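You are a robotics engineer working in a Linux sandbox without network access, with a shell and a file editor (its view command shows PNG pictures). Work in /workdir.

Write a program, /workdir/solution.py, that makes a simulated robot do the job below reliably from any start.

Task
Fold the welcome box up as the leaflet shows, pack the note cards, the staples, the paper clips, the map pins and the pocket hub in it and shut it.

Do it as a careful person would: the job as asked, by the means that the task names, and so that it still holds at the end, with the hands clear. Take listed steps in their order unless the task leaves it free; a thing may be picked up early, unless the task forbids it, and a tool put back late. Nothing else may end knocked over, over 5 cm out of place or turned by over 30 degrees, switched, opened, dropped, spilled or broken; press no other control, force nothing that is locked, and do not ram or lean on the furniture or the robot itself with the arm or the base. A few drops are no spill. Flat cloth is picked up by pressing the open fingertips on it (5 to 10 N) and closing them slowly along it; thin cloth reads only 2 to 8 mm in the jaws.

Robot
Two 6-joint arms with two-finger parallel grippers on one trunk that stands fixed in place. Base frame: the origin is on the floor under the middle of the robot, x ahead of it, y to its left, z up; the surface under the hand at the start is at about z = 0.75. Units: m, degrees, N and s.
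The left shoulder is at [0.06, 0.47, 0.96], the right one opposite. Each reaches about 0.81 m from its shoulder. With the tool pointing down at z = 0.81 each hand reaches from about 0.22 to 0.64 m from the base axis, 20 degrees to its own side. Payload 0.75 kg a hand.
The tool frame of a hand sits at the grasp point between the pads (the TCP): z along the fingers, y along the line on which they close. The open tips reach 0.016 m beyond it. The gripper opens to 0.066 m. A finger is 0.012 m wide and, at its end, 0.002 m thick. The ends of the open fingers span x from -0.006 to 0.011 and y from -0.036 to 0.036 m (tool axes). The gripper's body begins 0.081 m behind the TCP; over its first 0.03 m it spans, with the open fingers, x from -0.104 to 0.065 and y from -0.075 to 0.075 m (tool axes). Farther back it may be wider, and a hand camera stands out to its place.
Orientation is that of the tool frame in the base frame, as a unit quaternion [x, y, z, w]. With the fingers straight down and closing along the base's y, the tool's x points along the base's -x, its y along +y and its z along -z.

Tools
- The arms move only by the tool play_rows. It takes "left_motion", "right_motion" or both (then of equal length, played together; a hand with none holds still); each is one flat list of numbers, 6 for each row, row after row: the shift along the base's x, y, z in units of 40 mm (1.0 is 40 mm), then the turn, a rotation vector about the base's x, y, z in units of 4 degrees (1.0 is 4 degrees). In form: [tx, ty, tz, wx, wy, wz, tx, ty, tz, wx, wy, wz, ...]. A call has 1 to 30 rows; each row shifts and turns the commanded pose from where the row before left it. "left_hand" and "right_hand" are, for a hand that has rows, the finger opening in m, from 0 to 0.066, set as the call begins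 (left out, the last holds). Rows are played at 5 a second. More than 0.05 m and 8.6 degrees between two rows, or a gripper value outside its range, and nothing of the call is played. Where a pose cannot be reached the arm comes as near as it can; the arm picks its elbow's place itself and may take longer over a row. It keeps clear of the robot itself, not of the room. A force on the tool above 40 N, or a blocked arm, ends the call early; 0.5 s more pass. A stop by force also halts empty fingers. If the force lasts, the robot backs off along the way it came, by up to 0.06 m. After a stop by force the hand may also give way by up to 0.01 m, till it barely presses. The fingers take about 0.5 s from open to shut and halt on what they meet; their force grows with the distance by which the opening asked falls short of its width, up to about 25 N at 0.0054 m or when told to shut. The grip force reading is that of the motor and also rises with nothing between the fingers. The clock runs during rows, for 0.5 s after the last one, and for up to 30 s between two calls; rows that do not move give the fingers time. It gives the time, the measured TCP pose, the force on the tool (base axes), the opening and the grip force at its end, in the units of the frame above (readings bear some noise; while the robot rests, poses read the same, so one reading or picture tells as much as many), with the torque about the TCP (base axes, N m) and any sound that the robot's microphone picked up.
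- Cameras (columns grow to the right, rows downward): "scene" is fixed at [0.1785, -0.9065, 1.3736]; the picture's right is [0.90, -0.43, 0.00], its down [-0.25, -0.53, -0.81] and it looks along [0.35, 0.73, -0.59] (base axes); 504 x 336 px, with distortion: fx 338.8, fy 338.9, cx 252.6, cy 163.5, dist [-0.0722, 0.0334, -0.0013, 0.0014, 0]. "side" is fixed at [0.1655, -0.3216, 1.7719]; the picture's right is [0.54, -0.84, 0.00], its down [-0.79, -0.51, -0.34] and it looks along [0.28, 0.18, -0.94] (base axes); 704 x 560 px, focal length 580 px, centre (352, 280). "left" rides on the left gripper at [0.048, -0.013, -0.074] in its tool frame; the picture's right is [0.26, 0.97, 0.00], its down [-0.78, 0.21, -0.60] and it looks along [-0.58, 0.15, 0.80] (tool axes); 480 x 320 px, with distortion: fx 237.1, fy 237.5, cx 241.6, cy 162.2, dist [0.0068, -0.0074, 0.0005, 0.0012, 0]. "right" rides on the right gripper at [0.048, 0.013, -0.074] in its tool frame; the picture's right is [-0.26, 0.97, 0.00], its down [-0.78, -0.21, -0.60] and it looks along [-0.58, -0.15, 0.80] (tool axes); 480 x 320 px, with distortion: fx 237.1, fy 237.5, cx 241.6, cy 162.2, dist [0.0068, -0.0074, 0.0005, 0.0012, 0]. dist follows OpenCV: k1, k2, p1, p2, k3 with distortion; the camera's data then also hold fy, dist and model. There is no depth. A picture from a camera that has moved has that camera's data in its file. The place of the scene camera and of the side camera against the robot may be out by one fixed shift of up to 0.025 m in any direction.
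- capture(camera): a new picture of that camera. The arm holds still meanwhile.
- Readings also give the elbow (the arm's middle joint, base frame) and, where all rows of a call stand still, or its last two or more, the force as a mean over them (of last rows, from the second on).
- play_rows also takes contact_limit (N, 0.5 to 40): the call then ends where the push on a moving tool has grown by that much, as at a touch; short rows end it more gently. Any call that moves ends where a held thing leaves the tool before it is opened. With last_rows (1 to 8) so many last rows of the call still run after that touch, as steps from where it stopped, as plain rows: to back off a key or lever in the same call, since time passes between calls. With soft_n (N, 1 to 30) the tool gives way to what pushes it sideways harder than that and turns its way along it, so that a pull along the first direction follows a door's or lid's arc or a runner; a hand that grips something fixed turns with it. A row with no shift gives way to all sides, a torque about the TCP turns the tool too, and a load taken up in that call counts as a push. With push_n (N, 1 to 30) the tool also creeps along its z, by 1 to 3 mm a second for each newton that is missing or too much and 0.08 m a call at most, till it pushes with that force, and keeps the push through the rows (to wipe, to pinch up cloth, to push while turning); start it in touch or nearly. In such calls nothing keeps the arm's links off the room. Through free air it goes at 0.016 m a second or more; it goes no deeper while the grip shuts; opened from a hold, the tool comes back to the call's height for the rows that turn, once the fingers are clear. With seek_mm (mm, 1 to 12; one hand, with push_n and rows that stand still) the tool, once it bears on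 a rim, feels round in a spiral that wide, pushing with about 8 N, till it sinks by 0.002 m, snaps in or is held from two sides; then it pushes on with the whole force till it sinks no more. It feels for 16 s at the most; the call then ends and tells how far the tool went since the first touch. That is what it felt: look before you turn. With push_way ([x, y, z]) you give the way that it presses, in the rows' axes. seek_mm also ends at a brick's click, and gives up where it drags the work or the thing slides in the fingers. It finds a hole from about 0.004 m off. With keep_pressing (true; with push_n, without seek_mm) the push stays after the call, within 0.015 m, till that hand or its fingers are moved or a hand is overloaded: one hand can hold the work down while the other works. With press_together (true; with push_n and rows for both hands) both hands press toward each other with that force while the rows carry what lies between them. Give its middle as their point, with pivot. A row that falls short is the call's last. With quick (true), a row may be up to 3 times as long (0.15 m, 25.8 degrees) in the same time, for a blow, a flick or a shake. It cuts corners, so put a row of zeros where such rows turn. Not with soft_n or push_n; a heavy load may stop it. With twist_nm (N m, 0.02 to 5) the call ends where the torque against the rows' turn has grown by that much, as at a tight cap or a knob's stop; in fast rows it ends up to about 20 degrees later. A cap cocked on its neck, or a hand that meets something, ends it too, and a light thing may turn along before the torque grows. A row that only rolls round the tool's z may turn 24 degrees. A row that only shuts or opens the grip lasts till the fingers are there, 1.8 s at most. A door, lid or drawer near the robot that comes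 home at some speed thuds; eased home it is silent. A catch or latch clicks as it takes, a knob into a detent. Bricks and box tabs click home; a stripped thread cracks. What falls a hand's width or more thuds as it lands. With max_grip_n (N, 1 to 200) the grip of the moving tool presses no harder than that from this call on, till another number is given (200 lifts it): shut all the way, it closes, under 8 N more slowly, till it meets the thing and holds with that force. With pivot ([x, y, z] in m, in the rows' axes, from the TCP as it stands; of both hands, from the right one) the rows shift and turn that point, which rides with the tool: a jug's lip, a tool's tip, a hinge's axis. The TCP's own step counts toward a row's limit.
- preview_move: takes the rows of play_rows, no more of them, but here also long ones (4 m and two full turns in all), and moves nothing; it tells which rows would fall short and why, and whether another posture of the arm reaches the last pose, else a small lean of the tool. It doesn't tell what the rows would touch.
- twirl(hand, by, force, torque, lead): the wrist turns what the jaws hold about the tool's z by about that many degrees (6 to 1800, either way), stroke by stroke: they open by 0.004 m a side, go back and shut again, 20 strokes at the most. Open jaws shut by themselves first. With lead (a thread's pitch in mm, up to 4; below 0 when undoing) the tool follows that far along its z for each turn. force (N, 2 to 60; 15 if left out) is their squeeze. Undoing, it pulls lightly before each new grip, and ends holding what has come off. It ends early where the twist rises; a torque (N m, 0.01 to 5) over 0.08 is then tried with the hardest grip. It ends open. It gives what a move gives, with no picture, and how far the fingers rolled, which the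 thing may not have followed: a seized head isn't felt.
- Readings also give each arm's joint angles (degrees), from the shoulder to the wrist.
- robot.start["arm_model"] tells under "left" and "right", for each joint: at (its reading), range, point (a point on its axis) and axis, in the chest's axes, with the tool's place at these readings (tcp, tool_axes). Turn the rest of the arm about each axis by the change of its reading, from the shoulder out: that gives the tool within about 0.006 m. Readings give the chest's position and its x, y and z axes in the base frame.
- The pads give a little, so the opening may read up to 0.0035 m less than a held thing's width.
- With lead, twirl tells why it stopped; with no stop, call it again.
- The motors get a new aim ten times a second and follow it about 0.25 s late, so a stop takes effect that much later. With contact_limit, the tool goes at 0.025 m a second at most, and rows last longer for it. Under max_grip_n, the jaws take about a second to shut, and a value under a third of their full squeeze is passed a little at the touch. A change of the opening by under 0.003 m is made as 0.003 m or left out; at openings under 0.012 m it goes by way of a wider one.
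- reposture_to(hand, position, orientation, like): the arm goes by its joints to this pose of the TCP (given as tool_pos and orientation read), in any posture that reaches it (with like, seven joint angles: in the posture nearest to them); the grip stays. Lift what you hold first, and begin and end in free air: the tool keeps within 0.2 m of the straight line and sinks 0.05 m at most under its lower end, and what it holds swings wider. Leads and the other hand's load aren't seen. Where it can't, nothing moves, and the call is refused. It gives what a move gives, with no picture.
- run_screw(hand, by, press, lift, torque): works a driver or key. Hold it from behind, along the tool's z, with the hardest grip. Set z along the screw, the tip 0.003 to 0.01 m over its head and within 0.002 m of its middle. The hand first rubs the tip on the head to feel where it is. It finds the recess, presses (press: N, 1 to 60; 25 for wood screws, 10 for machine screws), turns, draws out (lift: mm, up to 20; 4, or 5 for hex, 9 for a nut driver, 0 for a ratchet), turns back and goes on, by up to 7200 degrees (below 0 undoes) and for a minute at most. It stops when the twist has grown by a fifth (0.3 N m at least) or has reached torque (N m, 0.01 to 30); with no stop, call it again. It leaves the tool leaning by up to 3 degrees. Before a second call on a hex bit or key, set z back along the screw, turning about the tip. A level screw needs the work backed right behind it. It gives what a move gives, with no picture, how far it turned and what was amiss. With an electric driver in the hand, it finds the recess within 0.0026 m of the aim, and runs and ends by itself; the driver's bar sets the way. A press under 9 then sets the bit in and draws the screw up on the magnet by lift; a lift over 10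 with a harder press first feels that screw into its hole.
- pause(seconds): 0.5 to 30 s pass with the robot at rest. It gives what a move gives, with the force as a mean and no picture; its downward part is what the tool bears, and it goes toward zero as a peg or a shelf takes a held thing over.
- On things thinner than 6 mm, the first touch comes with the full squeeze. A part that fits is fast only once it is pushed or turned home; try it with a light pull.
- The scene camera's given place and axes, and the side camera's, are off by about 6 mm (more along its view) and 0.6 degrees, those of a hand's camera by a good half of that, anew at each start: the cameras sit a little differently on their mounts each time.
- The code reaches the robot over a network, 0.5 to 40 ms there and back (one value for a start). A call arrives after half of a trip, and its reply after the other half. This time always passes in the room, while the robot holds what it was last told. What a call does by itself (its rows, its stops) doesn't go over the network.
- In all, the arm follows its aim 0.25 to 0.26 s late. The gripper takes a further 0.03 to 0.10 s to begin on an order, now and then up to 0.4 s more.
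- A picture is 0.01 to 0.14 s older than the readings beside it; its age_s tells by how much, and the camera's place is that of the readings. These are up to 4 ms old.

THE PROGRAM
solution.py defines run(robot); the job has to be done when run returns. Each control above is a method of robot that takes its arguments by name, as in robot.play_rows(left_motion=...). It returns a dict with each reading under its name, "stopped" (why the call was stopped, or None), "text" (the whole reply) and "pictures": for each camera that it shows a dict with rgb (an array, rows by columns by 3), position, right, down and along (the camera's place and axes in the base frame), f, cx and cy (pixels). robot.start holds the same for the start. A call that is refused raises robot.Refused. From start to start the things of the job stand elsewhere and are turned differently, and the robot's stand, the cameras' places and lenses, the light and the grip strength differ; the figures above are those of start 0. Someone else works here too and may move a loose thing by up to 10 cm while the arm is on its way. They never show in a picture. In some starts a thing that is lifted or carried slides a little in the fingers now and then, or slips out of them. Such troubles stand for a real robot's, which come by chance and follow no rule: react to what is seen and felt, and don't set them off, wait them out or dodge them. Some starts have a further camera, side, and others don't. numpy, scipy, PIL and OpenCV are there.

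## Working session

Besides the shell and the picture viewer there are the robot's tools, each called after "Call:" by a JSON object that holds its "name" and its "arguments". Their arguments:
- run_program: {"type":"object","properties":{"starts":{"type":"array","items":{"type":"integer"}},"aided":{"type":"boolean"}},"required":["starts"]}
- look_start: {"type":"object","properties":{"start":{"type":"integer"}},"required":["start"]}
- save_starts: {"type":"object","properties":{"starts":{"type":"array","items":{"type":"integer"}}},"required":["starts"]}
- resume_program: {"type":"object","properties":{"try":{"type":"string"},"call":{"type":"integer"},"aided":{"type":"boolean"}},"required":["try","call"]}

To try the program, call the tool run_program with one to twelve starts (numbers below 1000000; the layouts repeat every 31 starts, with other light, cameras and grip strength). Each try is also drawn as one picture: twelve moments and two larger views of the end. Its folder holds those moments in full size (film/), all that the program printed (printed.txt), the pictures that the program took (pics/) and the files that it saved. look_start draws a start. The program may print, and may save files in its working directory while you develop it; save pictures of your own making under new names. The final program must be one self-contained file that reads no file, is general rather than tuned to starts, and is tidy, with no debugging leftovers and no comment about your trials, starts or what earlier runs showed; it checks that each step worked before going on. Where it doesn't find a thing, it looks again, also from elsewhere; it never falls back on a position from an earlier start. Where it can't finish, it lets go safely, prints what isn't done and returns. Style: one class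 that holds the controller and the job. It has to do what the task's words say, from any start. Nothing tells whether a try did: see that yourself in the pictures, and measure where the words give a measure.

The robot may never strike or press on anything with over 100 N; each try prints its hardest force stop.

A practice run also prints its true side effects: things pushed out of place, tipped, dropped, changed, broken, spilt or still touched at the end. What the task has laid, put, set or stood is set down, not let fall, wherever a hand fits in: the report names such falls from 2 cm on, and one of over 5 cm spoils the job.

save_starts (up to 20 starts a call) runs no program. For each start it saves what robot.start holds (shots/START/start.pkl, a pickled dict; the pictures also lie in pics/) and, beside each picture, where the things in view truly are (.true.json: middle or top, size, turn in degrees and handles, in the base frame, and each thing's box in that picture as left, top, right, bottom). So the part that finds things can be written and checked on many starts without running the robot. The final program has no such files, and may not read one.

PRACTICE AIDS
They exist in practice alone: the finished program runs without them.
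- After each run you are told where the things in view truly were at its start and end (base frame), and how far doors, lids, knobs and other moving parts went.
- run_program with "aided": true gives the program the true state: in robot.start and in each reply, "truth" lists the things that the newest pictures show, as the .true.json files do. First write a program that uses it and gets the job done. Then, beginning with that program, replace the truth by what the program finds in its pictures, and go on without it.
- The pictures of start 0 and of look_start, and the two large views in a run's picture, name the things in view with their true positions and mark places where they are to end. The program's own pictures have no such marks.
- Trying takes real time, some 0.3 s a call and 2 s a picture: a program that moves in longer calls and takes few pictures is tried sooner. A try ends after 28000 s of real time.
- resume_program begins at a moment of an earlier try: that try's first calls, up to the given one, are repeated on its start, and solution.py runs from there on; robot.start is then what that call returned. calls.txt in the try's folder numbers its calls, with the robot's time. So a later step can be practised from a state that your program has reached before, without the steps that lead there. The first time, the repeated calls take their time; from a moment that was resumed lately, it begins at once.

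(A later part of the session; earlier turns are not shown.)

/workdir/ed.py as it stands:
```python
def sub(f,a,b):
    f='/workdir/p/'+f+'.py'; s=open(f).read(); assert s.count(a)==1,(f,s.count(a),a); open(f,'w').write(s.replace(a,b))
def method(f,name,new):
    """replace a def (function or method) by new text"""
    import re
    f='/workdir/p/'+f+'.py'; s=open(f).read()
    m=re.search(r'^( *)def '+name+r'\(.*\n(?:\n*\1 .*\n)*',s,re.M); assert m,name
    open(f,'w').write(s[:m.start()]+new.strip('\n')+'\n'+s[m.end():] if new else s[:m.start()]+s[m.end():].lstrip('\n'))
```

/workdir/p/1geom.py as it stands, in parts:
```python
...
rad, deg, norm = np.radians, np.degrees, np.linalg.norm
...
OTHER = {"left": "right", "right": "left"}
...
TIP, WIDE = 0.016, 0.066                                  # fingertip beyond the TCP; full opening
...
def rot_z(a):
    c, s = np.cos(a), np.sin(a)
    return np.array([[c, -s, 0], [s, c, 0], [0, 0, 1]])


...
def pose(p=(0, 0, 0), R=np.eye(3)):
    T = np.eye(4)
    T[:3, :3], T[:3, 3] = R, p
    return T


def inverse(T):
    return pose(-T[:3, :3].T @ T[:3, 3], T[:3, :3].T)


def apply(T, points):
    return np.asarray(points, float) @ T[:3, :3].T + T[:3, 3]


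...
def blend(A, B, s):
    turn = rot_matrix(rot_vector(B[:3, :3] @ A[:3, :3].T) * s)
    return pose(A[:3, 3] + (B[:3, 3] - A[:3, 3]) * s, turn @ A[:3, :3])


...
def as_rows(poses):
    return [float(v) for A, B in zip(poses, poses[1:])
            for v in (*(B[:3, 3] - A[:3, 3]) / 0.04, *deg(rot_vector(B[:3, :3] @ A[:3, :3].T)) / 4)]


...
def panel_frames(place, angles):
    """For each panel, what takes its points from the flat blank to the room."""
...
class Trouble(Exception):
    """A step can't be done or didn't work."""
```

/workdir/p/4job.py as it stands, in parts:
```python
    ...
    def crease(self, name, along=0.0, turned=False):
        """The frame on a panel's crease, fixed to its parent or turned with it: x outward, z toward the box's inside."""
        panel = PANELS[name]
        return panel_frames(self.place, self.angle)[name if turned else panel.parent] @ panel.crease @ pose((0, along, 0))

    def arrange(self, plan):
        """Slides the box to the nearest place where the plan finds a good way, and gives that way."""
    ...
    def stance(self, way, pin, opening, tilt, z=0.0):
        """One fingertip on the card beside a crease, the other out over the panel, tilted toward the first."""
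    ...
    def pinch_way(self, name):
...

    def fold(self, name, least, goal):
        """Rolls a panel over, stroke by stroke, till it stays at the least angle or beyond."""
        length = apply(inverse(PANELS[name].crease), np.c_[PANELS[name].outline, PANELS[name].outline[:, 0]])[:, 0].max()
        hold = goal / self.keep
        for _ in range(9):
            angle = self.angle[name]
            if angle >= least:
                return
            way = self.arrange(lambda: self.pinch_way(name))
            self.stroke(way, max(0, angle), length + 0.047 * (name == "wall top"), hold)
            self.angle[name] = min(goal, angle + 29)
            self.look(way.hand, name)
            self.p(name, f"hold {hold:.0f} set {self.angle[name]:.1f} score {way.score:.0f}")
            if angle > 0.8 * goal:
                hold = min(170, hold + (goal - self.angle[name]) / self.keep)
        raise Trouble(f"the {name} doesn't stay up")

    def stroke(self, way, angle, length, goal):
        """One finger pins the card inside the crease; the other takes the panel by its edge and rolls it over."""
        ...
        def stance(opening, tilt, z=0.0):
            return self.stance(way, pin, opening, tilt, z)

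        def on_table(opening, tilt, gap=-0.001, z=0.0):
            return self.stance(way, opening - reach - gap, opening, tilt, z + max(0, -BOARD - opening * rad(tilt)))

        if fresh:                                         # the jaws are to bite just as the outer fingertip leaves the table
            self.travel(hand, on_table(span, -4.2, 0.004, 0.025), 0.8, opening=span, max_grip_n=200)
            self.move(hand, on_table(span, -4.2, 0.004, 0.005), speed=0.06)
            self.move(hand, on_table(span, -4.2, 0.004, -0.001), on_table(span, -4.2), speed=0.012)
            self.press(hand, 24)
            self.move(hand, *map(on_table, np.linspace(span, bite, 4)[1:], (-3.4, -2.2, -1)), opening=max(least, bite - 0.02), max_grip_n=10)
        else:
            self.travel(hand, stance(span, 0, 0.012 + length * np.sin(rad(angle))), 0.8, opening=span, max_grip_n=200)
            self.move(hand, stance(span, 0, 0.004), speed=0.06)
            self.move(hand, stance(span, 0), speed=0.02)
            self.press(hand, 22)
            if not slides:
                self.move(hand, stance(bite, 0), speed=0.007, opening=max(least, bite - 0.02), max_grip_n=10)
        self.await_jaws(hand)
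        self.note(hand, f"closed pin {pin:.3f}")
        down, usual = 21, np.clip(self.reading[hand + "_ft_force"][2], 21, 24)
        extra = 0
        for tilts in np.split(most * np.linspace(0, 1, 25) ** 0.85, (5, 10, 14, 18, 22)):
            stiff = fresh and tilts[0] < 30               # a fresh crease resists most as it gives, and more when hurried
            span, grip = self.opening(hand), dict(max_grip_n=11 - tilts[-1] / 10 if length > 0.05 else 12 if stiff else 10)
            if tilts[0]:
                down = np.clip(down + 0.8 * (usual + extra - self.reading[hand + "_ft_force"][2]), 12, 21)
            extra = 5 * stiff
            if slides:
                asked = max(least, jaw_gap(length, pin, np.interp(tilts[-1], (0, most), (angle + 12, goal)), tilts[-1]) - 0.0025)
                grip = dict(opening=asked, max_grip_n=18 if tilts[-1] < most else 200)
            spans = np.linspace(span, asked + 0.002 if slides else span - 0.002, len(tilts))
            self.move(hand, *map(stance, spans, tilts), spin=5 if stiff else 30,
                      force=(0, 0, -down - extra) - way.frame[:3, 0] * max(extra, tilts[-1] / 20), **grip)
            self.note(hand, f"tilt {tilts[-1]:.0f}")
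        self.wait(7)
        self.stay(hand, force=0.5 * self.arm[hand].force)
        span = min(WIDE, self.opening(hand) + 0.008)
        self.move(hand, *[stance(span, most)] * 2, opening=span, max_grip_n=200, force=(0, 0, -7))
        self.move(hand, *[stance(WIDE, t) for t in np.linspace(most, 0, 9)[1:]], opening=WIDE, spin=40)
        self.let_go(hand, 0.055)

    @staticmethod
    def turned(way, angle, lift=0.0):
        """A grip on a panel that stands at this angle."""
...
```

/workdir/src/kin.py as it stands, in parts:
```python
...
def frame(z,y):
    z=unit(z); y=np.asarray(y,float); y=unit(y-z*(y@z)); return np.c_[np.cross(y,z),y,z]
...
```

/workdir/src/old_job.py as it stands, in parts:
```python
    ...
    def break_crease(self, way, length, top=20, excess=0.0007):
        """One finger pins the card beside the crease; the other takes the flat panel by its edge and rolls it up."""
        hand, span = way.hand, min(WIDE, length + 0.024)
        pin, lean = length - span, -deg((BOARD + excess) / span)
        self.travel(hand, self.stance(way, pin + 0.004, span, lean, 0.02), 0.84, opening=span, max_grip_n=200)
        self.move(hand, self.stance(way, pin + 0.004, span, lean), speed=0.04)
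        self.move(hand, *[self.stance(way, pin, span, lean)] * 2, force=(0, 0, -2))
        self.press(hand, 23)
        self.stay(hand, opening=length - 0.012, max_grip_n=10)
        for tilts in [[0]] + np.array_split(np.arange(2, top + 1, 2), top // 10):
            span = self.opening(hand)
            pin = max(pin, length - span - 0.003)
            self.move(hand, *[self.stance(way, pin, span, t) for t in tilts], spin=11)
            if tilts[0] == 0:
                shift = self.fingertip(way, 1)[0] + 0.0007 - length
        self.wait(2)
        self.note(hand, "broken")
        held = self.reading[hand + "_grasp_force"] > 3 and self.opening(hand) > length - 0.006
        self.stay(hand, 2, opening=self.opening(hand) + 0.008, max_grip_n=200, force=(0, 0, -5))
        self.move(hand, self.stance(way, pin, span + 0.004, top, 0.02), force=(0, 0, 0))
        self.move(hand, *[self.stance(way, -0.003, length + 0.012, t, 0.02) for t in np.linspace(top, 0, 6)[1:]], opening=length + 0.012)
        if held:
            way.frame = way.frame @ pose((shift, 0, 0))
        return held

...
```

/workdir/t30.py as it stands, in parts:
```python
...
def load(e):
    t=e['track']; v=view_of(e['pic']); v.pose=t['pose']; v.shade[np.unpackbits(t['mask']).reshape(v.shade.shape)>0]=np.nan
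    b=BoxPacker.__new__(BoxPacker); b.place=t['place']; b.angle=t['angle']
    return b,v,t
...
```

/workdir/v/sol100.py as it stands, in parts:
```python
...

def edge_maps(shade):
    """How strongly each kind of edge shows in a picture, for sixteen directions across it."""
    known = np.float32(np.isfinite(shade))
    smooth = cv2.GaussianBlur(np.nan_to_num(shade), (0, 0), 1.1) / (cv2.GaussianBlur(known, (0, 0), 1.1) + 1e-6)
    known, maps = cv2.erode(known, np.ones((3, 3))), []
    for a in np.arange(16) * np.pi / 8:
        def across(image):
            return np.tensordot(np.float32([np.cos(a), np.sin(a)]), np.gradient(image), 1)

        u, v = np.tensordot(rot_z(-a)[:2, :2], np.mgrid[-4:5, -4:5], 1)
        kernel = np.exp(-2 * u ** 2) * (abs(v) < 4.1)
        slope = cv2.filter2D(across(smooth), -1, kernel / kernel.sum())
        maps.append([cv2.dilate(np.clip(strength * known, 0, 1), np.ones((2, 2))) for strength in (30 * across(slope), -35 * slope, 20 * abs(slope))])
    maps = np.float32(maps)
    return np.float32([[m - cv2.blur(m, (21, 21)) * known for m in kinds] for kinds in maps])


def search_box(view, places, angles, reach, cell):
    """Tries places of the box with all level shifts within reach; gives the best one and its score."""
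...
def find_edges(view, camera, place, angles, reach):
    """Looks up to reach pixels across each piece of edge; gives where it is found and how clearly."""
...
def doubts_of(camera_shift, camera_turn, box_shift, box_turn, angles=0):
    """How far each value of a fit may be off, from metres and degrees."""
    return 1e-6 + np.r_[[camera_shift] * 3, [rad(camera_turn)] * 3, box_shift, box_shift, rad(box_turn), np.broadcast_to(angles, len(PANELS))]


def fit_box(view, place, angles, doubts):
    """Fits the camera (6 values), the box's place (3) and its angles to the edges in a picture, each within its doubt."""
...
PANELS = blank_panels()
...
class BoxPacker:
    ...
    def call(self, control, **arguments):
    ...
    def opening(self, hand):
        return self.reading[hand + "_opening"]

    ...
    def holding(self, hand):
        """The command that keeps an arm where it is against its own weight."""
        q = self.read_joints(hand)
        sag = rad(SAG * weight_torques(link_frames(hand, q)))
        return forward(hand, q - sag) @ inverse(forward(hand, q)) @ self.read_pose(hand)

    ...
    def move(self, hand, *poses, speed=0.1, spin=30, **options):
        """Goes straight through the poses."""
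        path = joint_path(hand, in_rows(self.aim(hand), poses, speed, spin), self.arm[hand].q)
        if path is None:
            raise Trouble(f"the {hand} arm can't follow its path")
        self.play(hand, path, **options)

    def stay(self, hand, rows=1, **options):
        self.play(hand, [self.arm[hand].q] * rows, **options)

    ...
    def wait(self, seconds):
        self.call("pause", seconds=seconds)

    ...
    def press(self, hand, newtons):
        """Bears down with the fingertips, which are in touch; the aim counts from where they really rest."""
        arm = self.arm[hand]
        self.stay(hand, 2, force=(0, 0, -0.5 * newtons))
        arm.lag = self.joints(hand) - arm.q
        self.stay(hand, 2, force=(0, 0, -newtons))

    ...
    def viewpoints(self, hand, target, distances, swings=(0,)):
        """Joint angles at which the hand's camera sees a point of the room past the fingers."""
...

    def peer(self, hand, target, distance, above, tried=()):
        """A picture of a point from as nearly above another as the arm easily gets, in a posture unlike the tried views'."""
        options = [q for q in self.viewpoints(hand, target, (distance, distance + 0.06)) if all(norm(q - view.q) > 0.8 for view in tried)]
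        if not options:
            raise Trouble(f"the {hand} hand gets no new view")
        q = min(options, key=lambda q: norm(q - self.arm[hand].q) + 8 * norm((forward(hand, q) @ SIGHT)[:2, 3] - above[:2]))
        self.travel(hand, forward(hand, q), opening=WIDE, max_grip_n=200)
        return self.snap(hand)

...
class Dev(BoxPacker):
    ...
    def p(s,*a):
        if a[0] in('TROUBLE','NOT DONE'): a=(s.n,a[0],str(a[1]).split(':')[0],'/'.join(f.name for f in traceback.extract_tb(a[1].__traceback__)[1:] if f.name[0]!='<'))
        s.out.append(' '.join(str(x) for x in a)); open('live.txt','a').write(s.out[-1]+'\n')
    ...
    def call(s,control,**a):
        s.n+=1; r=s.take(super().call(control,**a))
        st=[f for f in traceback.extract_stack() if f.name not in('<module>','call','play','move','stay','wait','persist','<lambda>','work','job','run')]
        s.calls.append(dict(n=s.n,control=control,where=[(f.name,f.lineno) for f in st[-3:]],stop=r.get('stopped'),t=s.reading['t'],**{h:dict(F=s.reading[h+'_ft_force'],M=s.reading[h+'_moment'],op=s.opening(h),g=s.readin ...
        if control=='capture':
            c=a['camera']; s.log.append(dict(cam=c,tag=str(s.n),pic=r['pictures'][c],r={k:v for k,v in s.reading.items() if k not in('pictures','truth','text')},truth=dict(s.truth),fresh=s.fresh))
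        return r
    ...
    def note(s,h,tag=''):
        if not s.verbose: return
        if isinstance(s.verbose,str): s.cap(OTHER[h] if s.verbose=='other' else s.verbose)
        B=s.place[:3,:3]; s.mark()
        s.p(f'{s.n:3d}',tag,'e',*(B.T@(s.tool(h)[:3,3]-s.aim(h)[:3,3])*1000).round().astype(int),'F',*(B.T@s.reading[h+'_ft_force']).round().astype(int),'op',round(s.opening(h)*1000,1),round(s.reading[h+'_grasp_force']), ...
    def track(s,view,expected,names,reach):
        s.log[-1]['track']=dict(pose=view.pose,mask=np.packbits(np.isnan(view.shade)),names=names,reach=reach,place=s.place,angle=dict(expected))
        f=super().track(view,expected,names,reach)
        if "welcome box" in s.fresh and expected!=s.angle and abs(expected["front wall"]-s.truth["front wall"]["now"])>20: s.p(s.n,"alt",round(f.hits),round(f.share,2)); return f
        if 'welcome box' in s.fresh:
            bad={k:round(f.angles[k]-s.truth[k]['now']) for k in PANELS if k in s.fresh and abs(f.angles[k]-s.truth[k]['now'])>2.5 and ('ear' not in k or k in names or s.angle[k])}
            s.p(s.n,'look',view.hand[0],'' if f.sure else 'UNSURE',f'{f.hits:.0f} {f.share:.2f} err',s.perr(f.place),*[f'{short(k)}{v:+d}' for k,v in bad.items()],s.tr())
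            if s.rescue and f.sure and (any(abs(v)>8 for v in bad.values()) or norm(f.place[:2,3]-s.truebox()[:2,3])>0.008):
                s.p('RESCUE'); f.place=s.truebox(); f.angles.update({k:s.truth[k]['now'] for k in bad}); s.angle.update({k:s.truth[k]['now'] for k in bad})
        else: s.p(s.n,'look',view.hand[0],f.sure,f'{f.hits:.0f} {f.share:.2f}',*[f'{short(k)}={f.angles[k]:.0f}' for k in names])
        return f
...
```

```bash
cd /workdir && cat p/2arm.py | sed -n 1,284p
```

```text
class BoxPacker:
    """Drives both arms, keeps a model of the box and the goods up to date, and does the job."""

    def __init__(self, robot):
        self.robot = robot
        self.reading = robot.start
        self.arm = {hand: Rec(mount=np.eye(4), offset=np.zeros(6), eye=np.eye(4), slack=np.zeros(6), lag=np.zeros(6),
                              force=np.zeros(3), opening=WIDE, busy=False, command=None, q=self.read_joints(hand))
                    for hand in SHOULDER}
        self.place = None
        self.angle = {name: 0.0 for name in PANELS}
        self.keep = 0.59
        self.bar = POOR
        self.clicks = 0
        self.tray = None
        self.goods = {}
        self.set_down = set()
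        self.near_limit = ([0], [0.2])
        self.far_limit = ([0], [0.55])

    # ------------------------------------------------------------------ the arms

    def call(self, control, **arguments):
        try:
            reply = getattr(self.robot, control)(**arguments)
        except self.robot.Refused as refusal:
            raise Trouble(f"{control} was refused: {refusal}") from refusal
        if "left_tool_pos" in reply:
            self.reading = reply
        self.clicks += str(reply.get("heard")).count("click")
        return reply

    def read_pose(self, hand):
        return pose(self.reading[hand + "_tool_pos"],
                    Rotation.from_quat(self.reading[hand + "_orientation"]).as_matrix())

    def read_joints(self, hand):
        return rad(np.array(self.reading[hand + "_joint angles"])[[0, 1, 3, 4, 5, 6]]) * JOINT_SIGN[hand]

    def joints(self, hand):
        """The joint angles at which a faultless arm would have its tool where this one's is."""
        arm, read = self.arm[hand], self.read_joints(hand)
        q = joints_for(hand, arm.mount @ self.read_pose(hand), read)
        return (read if q is None else q) + arm.offset

    def command_for(self, hand, q):
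        return inverse(self.arm[hand].mount) @ forward(hand, q - self.arm[hand].offset)

    def tool(self, hand):
        return forward(hand, self.joints(hand))

    def aim(self, hand):
        return forward(hand, self.arm[hand].q)

    def opening(self, hand):
        return self.reading[hand + "_opening"]

    def reposture(self, hand, q):
        """Goes by the joints; this also makes the commanded pose known, from which rows count."""
        arm = self.arm[hand]
        T = self.command_for(hand, q)
        reply = self.call("reposture_to", hand=hand, position=T[:3, 3].tolist(),
                          orientation=Rotation.from_matrix(T[:3, :3]).as_quat().tolist(),
                          like=np.insert(deg((q - arm.offset) * JOINT_SIGN[hand]), 2, 0).tolist())
        if reply["stopped"]:
            self.settle()
            raise Trouble(f"the {hand} arm stopped: {reply['stopped']}")
        arm.command, arm.q, arm.force = T, q, np.zeros(3)

    def settle(self):
        """After a stop the commands are where the arms have got to."""
        for hand, arm in self.arm.items():
            arm.command, arm.q, arm.force = self.holding(hand), self.joints(hand), np.zeros(3)

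    def holding(self, hand):
        """The command that keeps an arm where it is against its own weight."""
        q = self.read_joints(hand)
        sag = rad(SAG * weight_torques(link_frames(hand, q)))
        return forward(hand, q - sag) @ inverse(forward(hand, q)) @ self.read_pose(hand)

    def true_up(self, hand):
        """In free air, what the tool is off its aim tells how far the command is from what it was taken to be."""
        arm, tool, aim = self.arm[hand], self.tool(hand), self.aim(hand)
        if norm(self.reading[hand + "_ft_force"]) < 15:
            arm.command = pose(arm.command[:3, 3] + tool[:3, 3] - aim[:3, 3], tool[:3, :3] @ aim[:3, :3].T @ arm.command[:3, :3])

    def sync(self, hand):
        self.reposture(hand, self.joints(hand) - rad([0, 1.5, 0, 0, 0, 0]))

    def play(self, hand, path, opening=None, force=None, **options):
        """Plays joint angles as rows, allowing for sag and friction; force is what the fingertips are to exert."""
        arm = self.arm[hand]
        before = arm.force
        if force is not None:
            arm.force = np.array(force, float)
        if not before.any():
            arm.lag = np.zeros(6)
        if opening is not None:
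            options[hand + "_hand"] = arm.opening = float(np.clip(opening, 0, WIDE))
        commands = [arm.command]
        for i, q in enumerate(path):
            frames = link_frames(hand, q)
            weight = weight_torques(frames)
            force = before + (arm.force - before) * min(1, (i + 1) / min(3, len(path)))
            push = joint_torques(frames, 5, apply(frames[5], (0, 0, TIP)), force)
            step = (q - arm.q) / rad(0.15)
            arm.slack = np.clip(step, -0.5, 0.5) if arm.force[2] < -4 else np.clip(arm.slack + step, -1, 1)
            lead = (STICK + STICK_LOAD * abs(weight - 1.4 * push)) * arm.slack + GIVE * push - SAG * weight
            for goal in in_rows(arm.command, [self.command_for(hand, q + arm.lag + rad(lead))], 0.24, 42):
                commands.append(goal)
                arm.q, arm.command = q, goal
        while len(commands) > 1:
            reply = self.call("play_rows", **{hand + "_motion": as_rows(commands[:31])}, **options)
            options.pop(hand + "_hand", None)
            done = 30
            if "left the tool" in str(reply["stopped"]):  # a panel gave way: both arms take up their loads again
                done = int(re.search(r"row (\d+)", reply["stopped"])[1])
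                back = {hand: commands[done], OTHER[hand]: self.arm[OTHER[hand]].command}
                reply = self.call("play_rows", **{h + "_motion": as_rows([blend(self.holding(h), T, s / 3) for s in range(4)])
                                                  for h, T in back.items()})
            if reply["stopped"] or any("out of reach" in key for key in reply):
                self.settle()
                raise Trouble(f"the {hand} arm stopped: {reply['stopped'] or 'a row fell short'}")
            commands = commands[done:]

    def move(self, hand, *poses, speed=0.1, spin=30, **options):
        """Goes straight through the poses."""
        path = joint_path(hand, in_rows(self.aim(hand), poses, speed, spin), self.arm[hand].q)
        if path is None:
            raise Trouble(f"the {hand} arm can't follow its path")
        self.play(hand, path, **options)

    def stay(self, hand, rows=1, **options):
        self.play(hand, [self.arm[hand].q] * rows, **options)

    def await_jaws(self, hand):
        for _ in range(8):
            before = self.opening(hand)
            self.stay(hand)
            if abs(self.opening(hand) - before) < 0.0008:
                break

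    def wait(self, seconds):
        self.call("pause", seconds=seconds)

    def room(self, hand, path, opening, others=None, touch=0, angles=()):
        """The least clearance along a path; below the height of touch the fingers may meet the box and the table."""
        parts = [arm_points(hand, q, opening) for q in path[::max(1, len(path) // 10)] + path[-1:]]
        fingers, body = (np.vstack(part) for part in zip(*parts))
        whole = np.vstack([fingers, body])
        loose = np.vstack([fingers[fingers[:, 2] > touch], body])
        gaps = [self.furniture_room(whole), loose[:, 2].min() - TABLE - 0.002,
                np.maximum(self.table_room(fingers) - 0.005, 3 * (fingers[:, 2] - TABLE - 0.006)).min()]
        if self.place is not None:
            for name, frame in panel_frames(self.place, self.angle | dict(angles)).items():
                gaps.append(outside(apply(inverse(frame), loose), *PANELS[name].extent).min() - 0.005)
        if others is None:
            others = self.cloud(OTHER[hand], [self.arm[OTHER[hand]].q], self.arm[OTHER[hand]].opening)
        if len(others):
            gaps.append(cKDTree(others).query(whole, distance_upper_bound=0.1)[0].min() - 0.04)
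        return np.nanmin(gaps)

    @staticmethod
    def cloud(hand, path, opening):
        return np.vstack([np.vstack(arm_points(hand, q, opening)) for q in path[::max(1, len(path) // 6)] + path[-1:]])

    def furniture_room(self, points, under=0):
        """How far points stay from the robot's stand (above this height), the tray, and the back of the table."""
        x, y, z = points.T
        gaps = [np.maximum(x - np.where(z < under, 0.08, 0.193), z - 0.86), np.interp(y, *self.far_limit) - x + 0.7 * (z - TABLE)]
        if self.tray is not None:
            gaps += [outside(apply(inverse(self.tray), points), -size - (0, 0, 1), size) for size in (TRAY + (0.004, 0.004, 0), TRAY + (-0.015, -0.015, 0.017))]
        return np.min(gaps)

    def table_room(self, points):
        return points[:, 0] - np.interp(points[:, 1], *self.near_limit)

    def route(self, hand, goal, height, opening):
        """Joint angles up to a height, over, and down to the goal; None where something is in the way."""
        def raised(T):
            return pose((0, 0, max(0, height - T[2, 3]))) @ T

        start = self.aim(hand)
        up = joint_path(hand, in_rows(start, [raised(start)], 0.15, 30), self.arm[hand].q) or [self.arm[hand].q]
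        approaches = (joint_path(hand, in_rows(goal, [goal, T], 0.12, 30)) for T in (raised(goal), goal @ pose((0, 0, -0.06)), goal))
        down = next(filter(None, approaches), None)
        if down is None:
            return None
        change = down[-1] - up[-1]
        n = 1 + int(max(deg(np.abs(change[[0, 3, 4, 5]]).sum() + abs(change[1] + change[2])) / 7.5,
                        deg(np.abs(change[:3]).max()) / 3.5))
        over = [up[-1] + change * i / n for i in range(n + 1)]
        lifted = [joints_for(hand, raised(forward(hand, q)), q) for q in over]
        if all(joint_room(q) > 2 and q[4] > rad(7) for q in lifted):
            over = lifted
        least = min(0, self.room(hand, up[-1:], opening), self.room(hand, down[-1:], opening))
        return (up, over, down[::-1]) if self.room(hand, over, opening) >= least - 1e-4 else None

    def travel(self, hand, goal, height=0.84, detour=True, **options):
        """Goes over everything to a pose; where there is no such way, by way of the resting place."""
        opening = options.get("opening", self.arm[hand].opening)
        if joints_for(hand, goal) is None:
            raise Trouble(f"the {hand} arm doesn't reach that far")
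        self.make_room(hand, np.linspace(self.arm[hand].q, joints_for(hand, goal), 6).tolist())
        route = next(filter(None, (self.route(hand, goal, height + more, opening) for more in (0, 0.04, 0.08, 0.14, 0.2))), None)
        if not route and not detour:
            raise Trouble(f"the {hand} arm finds no way")
        if not route:
            self.park(hand)
            return self.travel(hand, goal, height, False, **options)
        up, over, down = route
        self.play(hand, up + over[1:-1] + down[:1], **options)
        self.true_up(hand)
        if np.abs(down[-1] - down[0]).max() > 1e-3:
            self.play(hand, down)
            self.true_up(hand)

    def park(self, hand):
        goal = leaning(hand, SHOULDER[hand] * (1, 0.9, 1) + (0.27, 0, 0), 10)
        if norm(goal - self.aim(hand)) > 0.02:
            self.travel(hand, goal, 0.9, False)

    def make_room(self, hand, path):
        """Parks the other arm if it is idle and near this path."""
        other = self.arm[OTHER[hand]]
        gap = cKDTree(self.cloud(OTHER[hand], [other.q], WIDE)).query(self.cloud(hand, path[1:], WIDE))[0].min()
        if gap < 0.05 and not other.force.any() and not other.busy:
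            self.arm[hand].busy = True
            try:
                self.park(OTHER[hand])
            finally:
                self.arm[hand].busy = False

    def rated(self, ways, pose_of, steps, opening, touch, angles, spread):
        """The ways that their arms follow with ease and room, best first, down to a spread of scores."""
        for way in ways:
            way.score = -way.cost
            for step in (steps[-1], steps[0], steps[len(steps) // 2]):
                if way.score > self.bar:
                    way.score = min(way.score, ease(joints_for(way.hand, pose_of(way, *step))) - way.cost)
        found, bar = [], self.bar
        for way in sorted(ways, key=lambda way: -way.score):
            if way.score <= bar:
                break
            way.poses = [pose_of(way, *step) for step in steps]
            way.path = joint_path(way.hand, in_rows(way.poses[0], way.poses, 0.2, 40))
            if way.path:
                way.score = min(map(ease, way.path)) - way.cost - 0.5 * np.abs(np.diff(way.path, axis=0)).sum()
                way.score += tightness(self.room(way.hand, way.path, opening, (), touch, angles)) if way.score > bar else 0
                if way.score > bar:
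                    way.cloud, bar = self.cloud(way.hand, way.path, opening), max(bar, way.score - spread)
                    found.append(way)
        return sorted(found, key=lambda way: -way.score)

    def best(self, ways, pose_of, steps, opening, holds=(), moves=(), touch=np.inf):
        """The best way or None; with holds, also the one for the other hand while panels move to these angles."""
        ways = self.rated(ways, pose_of, steps, opening, touch, dict.fromkeys(moves, np.nan), 8 if holds else 0)
        if not ways or not holds:
            return ways[0] if ways else None
        holds = self.rated([hold for hold in holds if any(way.hand != hold.hand for way in ways)], self.over,
                           [[0.006], [0]], 0.02, holds[0].down[2, 3] + 0.002, moves, 12)
        found, bar = None, self.bar
        for way, hold in product(ways, holds):
            score = min(way.score, hold.score)
            if hold.hand != way.hand and score > bar:
                score += tightness(cKDTree(hold.cloud).query(way.cloud, distance_upper_bound=0.05)[0].min() - 0.04)
                if score > bar:
                    found, bar = Rec(**vars(way) | dict(hold=hold, score=score)), score
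        return found

    def press(self, hand, newtons):
        """Bears down with the fingertips, which are in touch; the aim counts from where they really rest."""
        arm = self.arm[hand]
        self.stay(hand, 2, force=(0, 0, -0.5 * newtons))
        arm.lag = self.joints(hand) - arm.q
        self.stay(hand, 2, force=(0, 0, -newtons))

    def catch_up(self, hand):
        """Makes up for most of what a loaded arm trails its aim, unless it pushes hard already."""
        arm = self.arm[hand]
        if norm(self.reading[hand + "_ft_force"]) < 20:
            arm.lag = arm.lag + 0.6 * np.clip(arm.q - self.joints(hand), -rad(2), rad(2))
```

```bash
cd /workdir && grep -n -B3 -A3 "^23[2-4] " runs/100_start64/out.txt | cut -c1-260; grep -n -B2 -A2 "^63 " runs/110_start73/out.txt | cut -c1-260; sed -n '226,236p' runs/100_start64/calls.txt | cut -c1-200; python3 - <<'EOF'
import pickle,numpy as np
np.set_printoptions(precision=1,suppress=True,linewidth=200)
for r,n in(('100_start64',233),('110_start73',63),('100_start64',608)):
    C=pickle.load(open(f'runs/{r}/calls.pkl','rb'))
    for c in C:
        if n-4<c['n']<=n:
            h=max(('left','right'),key=lambda h:abs(c[h]['ff']).sum()+abs(np.array(c[h]['F'])).sum())
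            print(r,c['n'],c['where'][-1],h,np.degrees(c[h]['aim']),np.degrees(c[h]['q']),c[h]['F'],c[h]['op'],c[h]['ff'],c['stop'])
EOF
```

```text
26-215 gave
27-221 look r  38 0.74 err -1.1 0.1 0.1 @ 0.433 -0.248 157  lbe=-9 ls=86 lfe=-9
28-left side hold 159 set 84.5 score -4
29:232 gave
30:233 gave
31:233 TROUBLE the right arm stopped fold/stroke/move/play
32-238 look r  34 0.60 err 16.4 -5.9 0.3 ls+22 @ 0.385 -0.235 161  lbe=-16 ls=88 lfe=-16
33-MARK raising the sides 238 t 485.8
34-240 look r  63 0.74 err -3.6 -2.2 0.2 ls+22 lbe-19 @ 0.385 -0.235 161 
6-MARK wall top 48 t 150.1
7-62 gave
8:63 gave
9:63 TROUBLE the right arm stopped stroke/move/play
10-MARK left side 66 t 177.8
11-82 gave
226 465.2 s play_rows
227 466.7 s play_rows
228 468.3 s play_rows
229 469.6 s play_rows
230 470.9 s play_rows
231 472.3 s play_rows
232 474.4 s play_rows
233 475.4 s play_rows
234 476.6 s play_rows
235 478.1 s play_rows
236 479.2 s play_rows
100_start64 230 ('stroke', 1185) right [ 36.4  32.2 109.3 -53.4  33.8  14.3] [ 35.4  32.3 108.9 -51.3  33.   13.6] [7.3, 0.4, 21.6] 0.0319 [ -1.4   0.6 -21. ] None
100_start64 231 ('stroke', 1185) right [ 39.3  33.  111.9 -66.4  35.9  29.1] [ 38.   33.  111.3 -64.8  34.6  28.9] [8.2, -1.5, 22.0] 0.0258 [ -1.7   0.7 -21. ] None
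100_start64 232 ('stroke', 1185) right [ 41.4  34.1 113.3 -74.4  38.7  38.5] [ 40.1  33.9 112.9 -73.8  37.8  38.5] [-1.7, -0.2, 4.5] 0.0201 [ -1.9   0.8 -21. ] stopped in row 3 (right hand): the held thing left the tool; the commanded pose is now the measured one
100_start64 233 ('stroke', 1185) right [ 41.4  34.1 113.3 -74.4  38.7  38.5] [ 40.1  33.9 112.8 -73.6  38.1  38.3] [0.0, 0.3, 2.6] 0.0201 [ -1.9   0.8 -21. ] stopped in row 1 (right hand): the held thing left the tool; the commanded pose is now the measured one
110_start73 60 ('stroke', 1194) right [ 17.9  39.   96.7 -52.   48.7  24.8] [ 17.   38.7  96.6 -50.6  48.   24.2] [1.2, -3.7, 22.8] 0.0532 [ -0.9   1.6 -17.7] None
110_start73 61 ('stroke', 1194) right [ 20.8  40.6  97.7 -60.7  52.6  34.2] [ 19.8  40.3  97.2 -58.7  51.7  33.3] [3.5, -4.2, 24.9] 0.0522 [ -1.1   1.9 -18.7] None
110_start73 62 ('stroke', 1194) right [ 22.9  42.2  98.  -66.1  56.2  40.1] [ 21.9  41.7  97.7 -64.5  55.2  39.6] [-1.8, 0.0, 2.1] 0.0519 [ -1.3   2.2 -18. ] stopped in row 3 (right hand): the held thing left the tool; the commanded pose is now the measured one
110_start73 63 ('stroke', 1194) right [ 22.9  42.2  98.  -66.1  56.2  40.1] [ 22.   41.8  97.6 -64.4  55.5  39.6] [-1.3, -0.9, 0.6] 0.0519 [ -1.3   2.2 -18. ] stopped in row 2 (right hand): the held thing left the tool; the commanded pose is now the measured one
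100_start64 605 ('stroke', 1187) right [ 46.2  25.3 143.8 -78.5  46.6  74.8] [ 45.3  25.  143.6 -78.   45.3  74.6] [4.4, -2.9, 20.9] 0.0133 [ -1.6   1.6 -14.6] None
100_start64 606 ('stroke', 1188) right [ 46.2  25.3 143.8 -78.5  46.6  74.8] [ 45.4  25.  143.5 -77.9  45.7  74.5] [3.5, -0.7, 11.6] 0.0144 [-0.8  0.8 -7.3] None
100_start64 607 ('stroke', 1190) right [ 45.8  24.8 143.9 -78.6  46.6  74.3] [ 45.4  24.8 143.6 -78.   46.4  74.1] [2.6, -0.6, 11.3] 0.0213 [ 0.  0. -7.] None
100_start64 608 ('stroke', 1191) right [  8.8  17.5 132.4   0.   30.1 -36.5] [ 43.4  22.8 143.9 -78.8  48.4  71.9] [-0.4, 0.8, 2.1] 0.0502 [ 0.  0. -7.] stopped in row 2 (right hand): the force on the tool passed its limit at 52 N (the readings are from after the stop); the commanded pose is now the measured one
```

```bash
cd /workdir && python3 t27.py 111 8 | cut -c1-230; cat t27.py; cat ed.py; grep -n "def leaning" -A12 p/1geom.py; grep -n "def jaw_gap" -A8 p/1geom.py; grep -n "self.peer\|self.look(" p/*.py | cut -c1-170
```

```text
31
  69 r ls 0>15 66/12/0 66/20/0 58/26/8 58/24/8| 58/29/10 56/35/10 55/29/10 39/17/0 37/27/0 37/26/0 37/26/0
  102 r wt -0>6 66/12/0 65/23/0 58/19/8 58/22/8| 58/24/8 57/28/7 56/39/5 51/20/0 50/22/0 50/22/0 50/22/0
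66
  69 r ls 0>26 66/14/0 66/23/0 59/22/8 59/24/8| 58/28/10 57/30/12 56/30/11 53/23/8 50/25/7 45/24/6 44/24/8
  90 r rs 0>6 66/12/0 65/26/0 59/24/8 59/26/8| 58/25/10 39/30/0 38/33/0 39/23/0 38/26/0 38/25/0 38/24/0
  123 l wt 0>15 66/10/0 65/24/0 61/25/9 61/27/9| 60/33/8 59/28/6 58/31/6 56/23/6 55/24/6 54/25/5 54/25/4
69
  67 r ls 0>10 66/10/0 65/28/0 59/23/9 59/26/9| 58/24/9 57/27/10 41/29/0 41/30/0 41/24/0 41/25/0 41/24/0
  88 r rs 0>4 66/16/0 66/28/0 56/28/8 56/27/9| 55/34/10 40/23/0 38/35/0 39/24/0 39/23/0 38/26/0 38/24/0
  120 r wt -0>19 66/13/0 66/24/0 59/23/8 59/26/8| 58/25/6 57/28/8 57/29/5 54/19/6 50/24/6 51/26/6 51/26/6
71
  67 r wt -0>5 66/14/0 65/26/0 58/22/9 57/24/9| 57/27/7 56/31/9 55/33/6 53/22/6 47/22/0 47/24/0 47/24/0
  99 r ls 0>19 66/14/0 65/25/0 59/23/9 59/26/10| 58/26/9 57/28/10 56/33/11 50/16/6 39/27/0 39/25/0 39/25/0
import pickle,sys,glob,re
from lib import *
for r in sorted(glob.glob(f'runs/{sys.argv[1]}*')):
    C=pickle.load(open(r+'/calls.pkl','rb')); L=pickle.load(open(r+'/log.pkl','rb'))
    groups=[]; cur=[]
    for c in C:
        if any(w[0]=='stroke' for w in c['where']): cur.append(c)
        elif cur and c['control']=='capture': groups.append((cur,c['n'])); cur=[]
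    print(r[-2:])
    for g,n in groups:
        e=[e for e in L if int(e['tag'])==n][0]; name=e['track']['names'][0]
        prev=([0]+[e['truth'][name]['now'] for e in L if int(e['tag'])<g[0]['n'] and name in e['truth']])[-1]; now=e['truth'][name]['now']
        if prev>float(sys.argv[2]): continue
        h=[h for h in SHOULDER if any(c[h]['ff'].any() for c in g)][0]
        P=[c for c in g if c[h]['ff'][2]<-11.5]
        print(' ',n,h[0],''.join(w[0] for w in name.split()),f'{prev:.0f}>{now:.0f}',*[f"{c[h]['op']*1000:.0f}/{c[h]['F'][2]:.0f}/{c[h]['g']:.0f}"+('|' if c['where'][-1][0]=='await_jaws' else '') for c in P])
def sub(f,a,b):
    f='/workdir/p/'+f+'.py'; s=open(f).read(); assert s.count(a)==1,(f,s.count(a),a); open(f,'w').write(s.replace(a,b))
def method(f,name,new):
    """replace a def (function or method) by new text"""
    import re
    f='/workdir/p/'+f+'.py'; s=open(f).read()
    m=re.search(r'^( *)def '+name+r'\(.*\n(?:\n*\1 .*\n)*',s,re.M); assert m,name
    open(f,'w').write(s[:m.start()]+new.strip('\n')+'\n'+s[m.end():] if new else s[:m.start()]+s[m.end():].lstrip('\n'))
181:def leaning(hand, point, tilt, roll=0, swing=0):
182-    """The fingertips on a point, the tool tilted back toward its shoulder or, by swing, past it."""
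183-    out = point - SHOULDER[hand]
184-    return tip_at(pose(), point, rot_z(np.arctan2(out[1], out[0]) + rad(swing)) @ rot_y(-rad(tilt)) @ DOWN @ rot_z(rad(roll)))
185-
186-
187-def nearer_hand(T):
188-    return "left" if T[1, 3] > 0 else "right"
189-
190-
191-def link_frames(hand, q):
192-    frames = [pose(SHOULDER[hand], rot_z(q[0]))]
193-    for p, R in (((0, 0, 0), rot_y(q[1])), ((0.05955, 0, 0.3), rot_y(q[2])), ((0, 0, 0.2), rot_z(q[3])),
305:def jaw_gap(length, pin, angle, tilt):
306-    """The opening that holds a panel at an angle, one fingertip resting this far inside its crease."""
307-    a, t = rad(angle), rad(tilt)
308-    if angle - tilt > 84:                                 # the other one's tip is on the panel's face
309-        return (BOARD / 2 * (1 + np.cos(a)) + pin * np.sin(a)) / np.sin(a - t)
310-    return (pin * np.cos(t) + length * np.cos(a - t) + BOARD / 2 * (np.sin(a - t) - np.sin(t))
311-            - 0.1 * (length * np.sin(a - t) - pin * np.sin(t)))
312-
313-
p/3see.py:56:                return self.map_table(views + [scene, self.peer(nearer_hand(self.tray), self.tray[:3, 3], 0.36, self.tray[:3, 3])])
p/3see.py:173:            views.append(self.peer(hand, target, distance, above, views))
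p/4job.py:81:        self.look(hand)
p/4job.py:140:            self.look(way.hand, name)
p/4job.py:238:            self.look(hand, name)
p/4job.py:250:                self.look(nearer_hand(self.place), name)
p/5front.py:36:        self.look(hand, "front wall", "wall top")
p/5front.py:68:        self.look(hand, states=(expected, SPRUNG))
p/6lid.py:31:        self.look(hand, "back wall", "lid")
p/6lid.py:54:        self.look(way.hand, "back wall", "lid")
p/6lid.py:143:        views = [self.peer(hand, apply(self.place, (0, 0, 0.05)), 0.3, SHOULDER[hand]) for hand in SHOULDER]
p/7pack.py:26:                    view = self.peer(nearer_hand(self.tray), near[:3, 3], distance, near[:3, 3])
p/7pack.py:112:        if self.spot(self.look(way.hand), name, way.goal, 0.02) is None or not self.is_packed(name):
p/8run.py:20:                    self.look(nearer_hand(self.place), *names, states=states)
```

```bash
cd /workdir && python3 - <<'EOF'
import glob,re,numpy as np
R=[]
for f in sorted(glob.glob('runs/089*/out.txt')+glob.glob('runs/1[01]*/out.txt')):
    for l in open(f):
        if m:=re.match(r'(\d+) look \w (UNSURE)? (\d+) (\S+) err (\S+) (\S+) (\S+)([^@]*)',l):
            e=abs(complex(float(m[5]),float(m[6]))); R.append((int(m[3]),float(m[4]),e,not m[2]))
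            if e>5.5 and not m[2]: print(f[5:16],l[:70].strip())
R=np.array(R); g=R[:,2]<5.5
print(np.percentile(R[g,1],[1,5,10,25,50,75]),np.percentile(R[g,0],[1,5,10,25,50]),np.percentile(R[g,2],[50,90,99]), np.sort(R[~g,1])[-12:])
EOF
```

```text
100_start64 238 look r  34 0.60 err 16.4 -5.9 0.3 ls+22 @ 0.385 -0.235 161  lbe=-1
[0.5744 0.66   0.69   0.75   0.81   0.88  ] [28.72 34.   38.   45.   54.  ] [0.70710678 1.57796058 3.56061907] [0.06 0.32 0.35 0.39 0.49 0.51 0.51 0.57 0.59 0.59 0.6  0.74]
```

```bash
cd /workdir && cp -r p v/p111 && python3 - <<'EOF'
from ed import *
method('3see','track','''
    def track(self, view, expected, names, reach, earlier=None):
        """Fits the box to a picture, starting with and without the named panels, which may stand otherwise than expected."""
        places = [self.place @ pose(R=rot_z(a)) for a in np.arange(-6 * reach, 6.01 * reach, 0.025)]
        fits = []
        for angles in (expected, expected | dict.fromkeys(names, np.nan))[:1 + bool(names)]:
            loose = {name: 0.2 if angle == 0 else 2 for name, angle in angles.items()}
            place = search_box(view, places, angles, reach, 0.002)[0]
            view.place, angles = fit_box(view, place, angles, doubts_of(0.0006, 0.1, 0.005, 2, [*loose.values()])).place, dict(expected)
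            for name in names:
                def clarity(angle):
                    return (sum(find_edges(one, one.pose, one.place, angles | {name: angle}, 2.5).clarity for one in (view, earlier) if one)
                            - 0.02 * abs(angle - expected[name]))

                least = max(-50 if "ear" in name else -3, angles[name] - 80)
                angles[name] = max(np.arange(least, min(125, angles[name] + 35), 2.0), key=clarity)
                loose[name] = 2 if face_on(view, angles, name) else 8
            fits.append(fit_box(view, view.place, angles, doubts_of(0.0006, 0.1, 0.005, 2, [*loose.values()])))
        fit = max(fits, key=lambda fit: fit.hits * fit.share)
        fit.sure = (fit.share > 0.6 and fit.hits > 20 and fit.doubts[6:8].max() < 0.0015
                    and all(doubt < (3.5 if angle > 55 else 7) for doubt, angle in zip(fit.doubts[9:], fit.angles.values())))
        fit.angles |= {name: angle for name, angle in expected.items() if name not in names and not 0 < angle < 75}
        return fit
''')
method('3see','look','''
    def sight(self, hand, names, states, above, earlier=None):
        """A view, from about above a point if that will do, with the place and the angles that it shows the box in."""
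        frames = panel_frames(self.place, self.angle)
        target = np.mean([apply(frames[name], np.mean(PANELS[name].extent, 0)) for name in ("floor", *names[:1])], 0)
        views = []
        for distance, reach in ((0.3, 0.035), (0.3, 0.06), (0.38, 0.13), (0.33, 0.13), (0.27, 0.13))[:2 if earlier else 5]:
            views.append(view := self.peer(hand, target, distance, above, views, (0, -50, 50) if earlier else (0,)))
            for reach in sorted({reach, max(reach, 0.08)}):
                fit = max((self.track(view, self.angle | state, names, reach, earlier) for state in states), key=lambda fit: fit.hits * fit.share)
                if fit.share > 0.68:
                    break
            if fit.sure:
                view.place, view.angles = fit.place, fit.angles
                return view
        raise Trouble("the box can't be made out")

    def look(self, hand, *names, states=({},)):
        """Finds the box again, how the named panels stand and which state it is in."""
        above = apply(self.crease(names[0], 0, True), (0.04 if "ear" in names[0] else 0.17, 0, 0)) if names else self.place[:3, 3]
        view = self.sight(hand, names, states, above)
        self.place = view.place
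        if names and face_on(view, view.angles, names[0]):
            with suppress(Trouble):
                slanted = self.sight(hand, names, states, apply(self.crease(names[0]), (-0.3, 0, 0)), view)
                view.angles |= {name: slanted.angles[name] for name in names}
        self.angle = view.angles
        return view
''')
sub('3see','def peer(self, hand, target, distance, above, tried=()):','def peer(self, hand, target, distance, above, tried=(), swings=(0,)):')
sub('3see','self.viewpoints(hand, target, (distance, distance + 0.06))','self.viewpoints(hand, target, (distance, distance + 0.06), swings)')
sub('1see','def edge_maps(shade):','''def face_on(view, angles, name):
    """Tells whether a panel is seen so squarely that its angle hardly shows."""
    ray = apply(inverse(panel_frames(view.place, angles)[name] @ PANELS[name].crease), view.pose[:3, 3]) - (0.045, 0, 0)
    return abs(ray[2]) > 0.86 * norm(ray * (1, 0.7, 1))


def edge_maps(shade):''')
sub('2arm','''            done = 30
            if "left the tool" in str(reply["stopped"]):  # a panel gave way: both arms take up their loads again
                done = int(re.search(r"row (\\d+)", reply["stopped"])[1])
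                back = {hand: commands[done], OTHER[hand]: self.arm[OTHER[hand]].command}
                reply = self.call("play_rows", **{h + "_motion": as_rows([blend(self.holding(h), T, s / 3) for s in range(4)])
                                                  for h, T in back.items()})
''','''            done = int(re.search(r"row (\\d+)", reply["stopped"])[1]) if "left the tool" in str(reply["stopped"]) else 30
            for _ in range(4):
                if "left the tool" in str(reply["stopped"]):  # a panel gave way: both arms take up their loads again
                    back = {hand: commands[done], OTHER[hand]: self.arm[OTHER[hand]].command}
                    reply = self.call("play_rows", **{h + "_motion": as_rows([blend(self.holding(h), T, s / 3) for s in range(4)])
                                                      for h, T in back.items()})
''')
sub('dev','def track(s,view,expected,names,reach):','def track(s,view,expected,names,reach,earlier=None):')
sub('dev','f=super().track(view,expected,names,reach)','f=super().track(view,expected,names,reach,earlier)')
sub('dev',"angle=dict(expected))","angle=dict(expected),second=bool(earlier))")
sub('dev',"s.p(s.n,'look',view.hand[0],'' if f.sure","s.p(s.n,'look' if earlier or not names or not face_on(view,f.angles,names[0]) else 'face',view.hand[0],'' if f.sure")
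method('4job','fold','''
    def fold(self, name, least, goal):
        """Rolls a panel over, stroke by stroke, till it stays at the least angle or beyond."""
        length = apply(inverse(PANELS[name].crease), np.c_[PANELS[name].outline, PANELS[name].outline[:, 0]])[:, 0].max()
        hold, strokes = goal / self.keep, 0
        while (angle := self.angle[name]) < least:
            if (strokes := strokes + 1) > 10:
                raise Trouble(f"the {name} doesn't stay up")
            way = self.arrange(lambda: self.pinch_way(name))
            self.stroke(way, max(0, angle), length + 0.047 * (name == "wall top"), hold)
            self.angle[name] = min(goal, angle + 15 if angle < 6 else angle + 29)
            self.look(way.hand, name)
            self.p(name, f"hold {hold:.0f} set {self.angle[name]:.1f} score {way.score:.0f}")
            if angle > 0.8 * goal:
                hold = min(170, hold + (goal - self.angle[name]) / self.keep)
''')
sub('4job','''        down, usual = 21, np.clip(self.reading[hand + "_ft_force"][2], 21, 24)
        extra = 0
''','''        down, extra, usual = 21, 0, np.clip(self.reading[hand + "_ft_force"][2], 21, 24)
''')
sub('4job','extra = 5 * stiff','extra = 0 if length > 0.05 else 3 * stiff')
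sub('4job','way.frame[:3, 0] * max(extra, tilts[-1] / 20), **grip)','way.frame[:3, 0] * (5 if stiff else tilts[-1] / 20), **grip)')
sub('4job','''            self.note(hand, f"tilt {tilts[-1]:.0f}")
        self.wait(7)
        self.stay(hand, force=0.5 * self.arm[hand].force)
        span = min(WIDE, self.opening(hand) + 0.008)
        self.move(hand, *[stance(span, most)] * 2, opening=span, max_grip_n=200, force=(0, 0, -7))
        self.move(hand, *[stance(WIDE, t) for t in np.linspace(most, 0, 9)[1:]], opening=WIDE, spin=40)
''','''            self.note(hand, f"tilt {tilts[-1]:.0f}")
            if stiff and self.reading[hand + "_grasp_force"] < 1.5 and self.opening(hand) < length - 0.002:
                break                                     # the edge has slipped off the finger
        else:
            self.wait(7)
        self.stay(hand, force=0.5 * self.arm[hand].force)
        for tilts in np.split(tilts[-1] * np.r_[1, np.linspace(1, 0, 9)], (2, 4, 6)):
            span = min(WIDE, self.opening(hand) + 0.006 / np.sin(rad(tilts[-1] + 1)))
            self.move(hand, *[stance(span, t) for t in tilts], spin=40, opening=span, max_grip_n=200, force=(0, 0, -7))
''')
sub('4job','self.press(hand, 24)\n','self.press(hand, 23)\n')
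EOF
grep -n "def tightness" -A4 p/1geom.py; grep -n "def ease" -A6 p/1geom.py; grep -n "def hand_points" -A22 p/1geom.py
```

```text
235:def tightness(room):
236-    """Scores a clearance: zero where it is ample."""
237-    return 2000 * min(0, room - 0.005) if room > -0.004 else -np.inf
238-
239-
226:def ease(q):
227-    """Scores a posture: zero where it is well clear of the joints' limits, the straight wrist and the straight elbow."""
228-    if q is None:
229-        return -np.inf
230-    elbow, roll, wrist = deg(q[2:5])
231-    return (min(0, joint_room(q) - 15) + 0.3 * min(0, elbow - 55) + min(0, 95 - abs(roll))
232-            + 0.5 * min(0, wrist - 20) + 3 * min(0, wrist - 13) - 0.5 * abs(q[5]))
279:def hand_points(opening):
280-    """Points on the fingers, and points on the rest of the hand, in the tool frame."""
281-    fingers = [(0.0025 + sx * (0.0055 + 0.33 * min(d, 0.068)), sy * (opening / 2 + y), TIP - d)
282-               for d in (0, 0.012, 0.024, 0.036, 0.05, 0.07, 0.09) for sx in (-1, 0, 1) for sy in (-1, 1)
283-               for y in (0.1 * d, min(0.0017 + 0.45 * d, 0.017 + 0.14 * d))]
284-    body = [(x, y, z) for x in (-0.024, 0.028) for y in np.linspace(-0.072, 0.072, 7) for z in (-0.075, -0.11)]
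285-    body += [(x, y, z) for y in (-0.025, 0.025) for x, z in (
286-        (0.065, -0.078), (0.06, -0.105), (-0.07, -0.1), (-0.095, -0.09), (-0.115, -0.085), (-0.125, -0.12),
287-        (-0.095, -0.15), (-0.06, -0.17), (0.035, -0.14), (0.035, -0.17), (0.03, -0.21), (-0.03, -0.21))]
288-    return np.array(fingers), np.array(body)
289-
290-
291-def arm_points(hand, q, opening):
292-    """Points on the fingers, and points on the rest of the hand and the forearm, in the room."""
293-    frames = link_frames(hand, q)
294-    fingers, body = (apply(frames[5], points) for points in hand_points(round(opening, 3)))
295-    forearm = [(x, y, z) for z in (0, 0.06, 0.12, 0.18, 0.24, 0.29) for x, y in ((0.03, 0), (-0.02, 0.04), (-0.02, -0.04))]
296-    return fingers, np.vstack([body, apply(frames[2], forearm)])
297-
298-
299-def outside(points, low, high):
300-    """How far points lie outside a box with these corners; below zero inside it."""
301-    over = np.maximum(np.asarray(low) - points, points - np.asarray(high))
```

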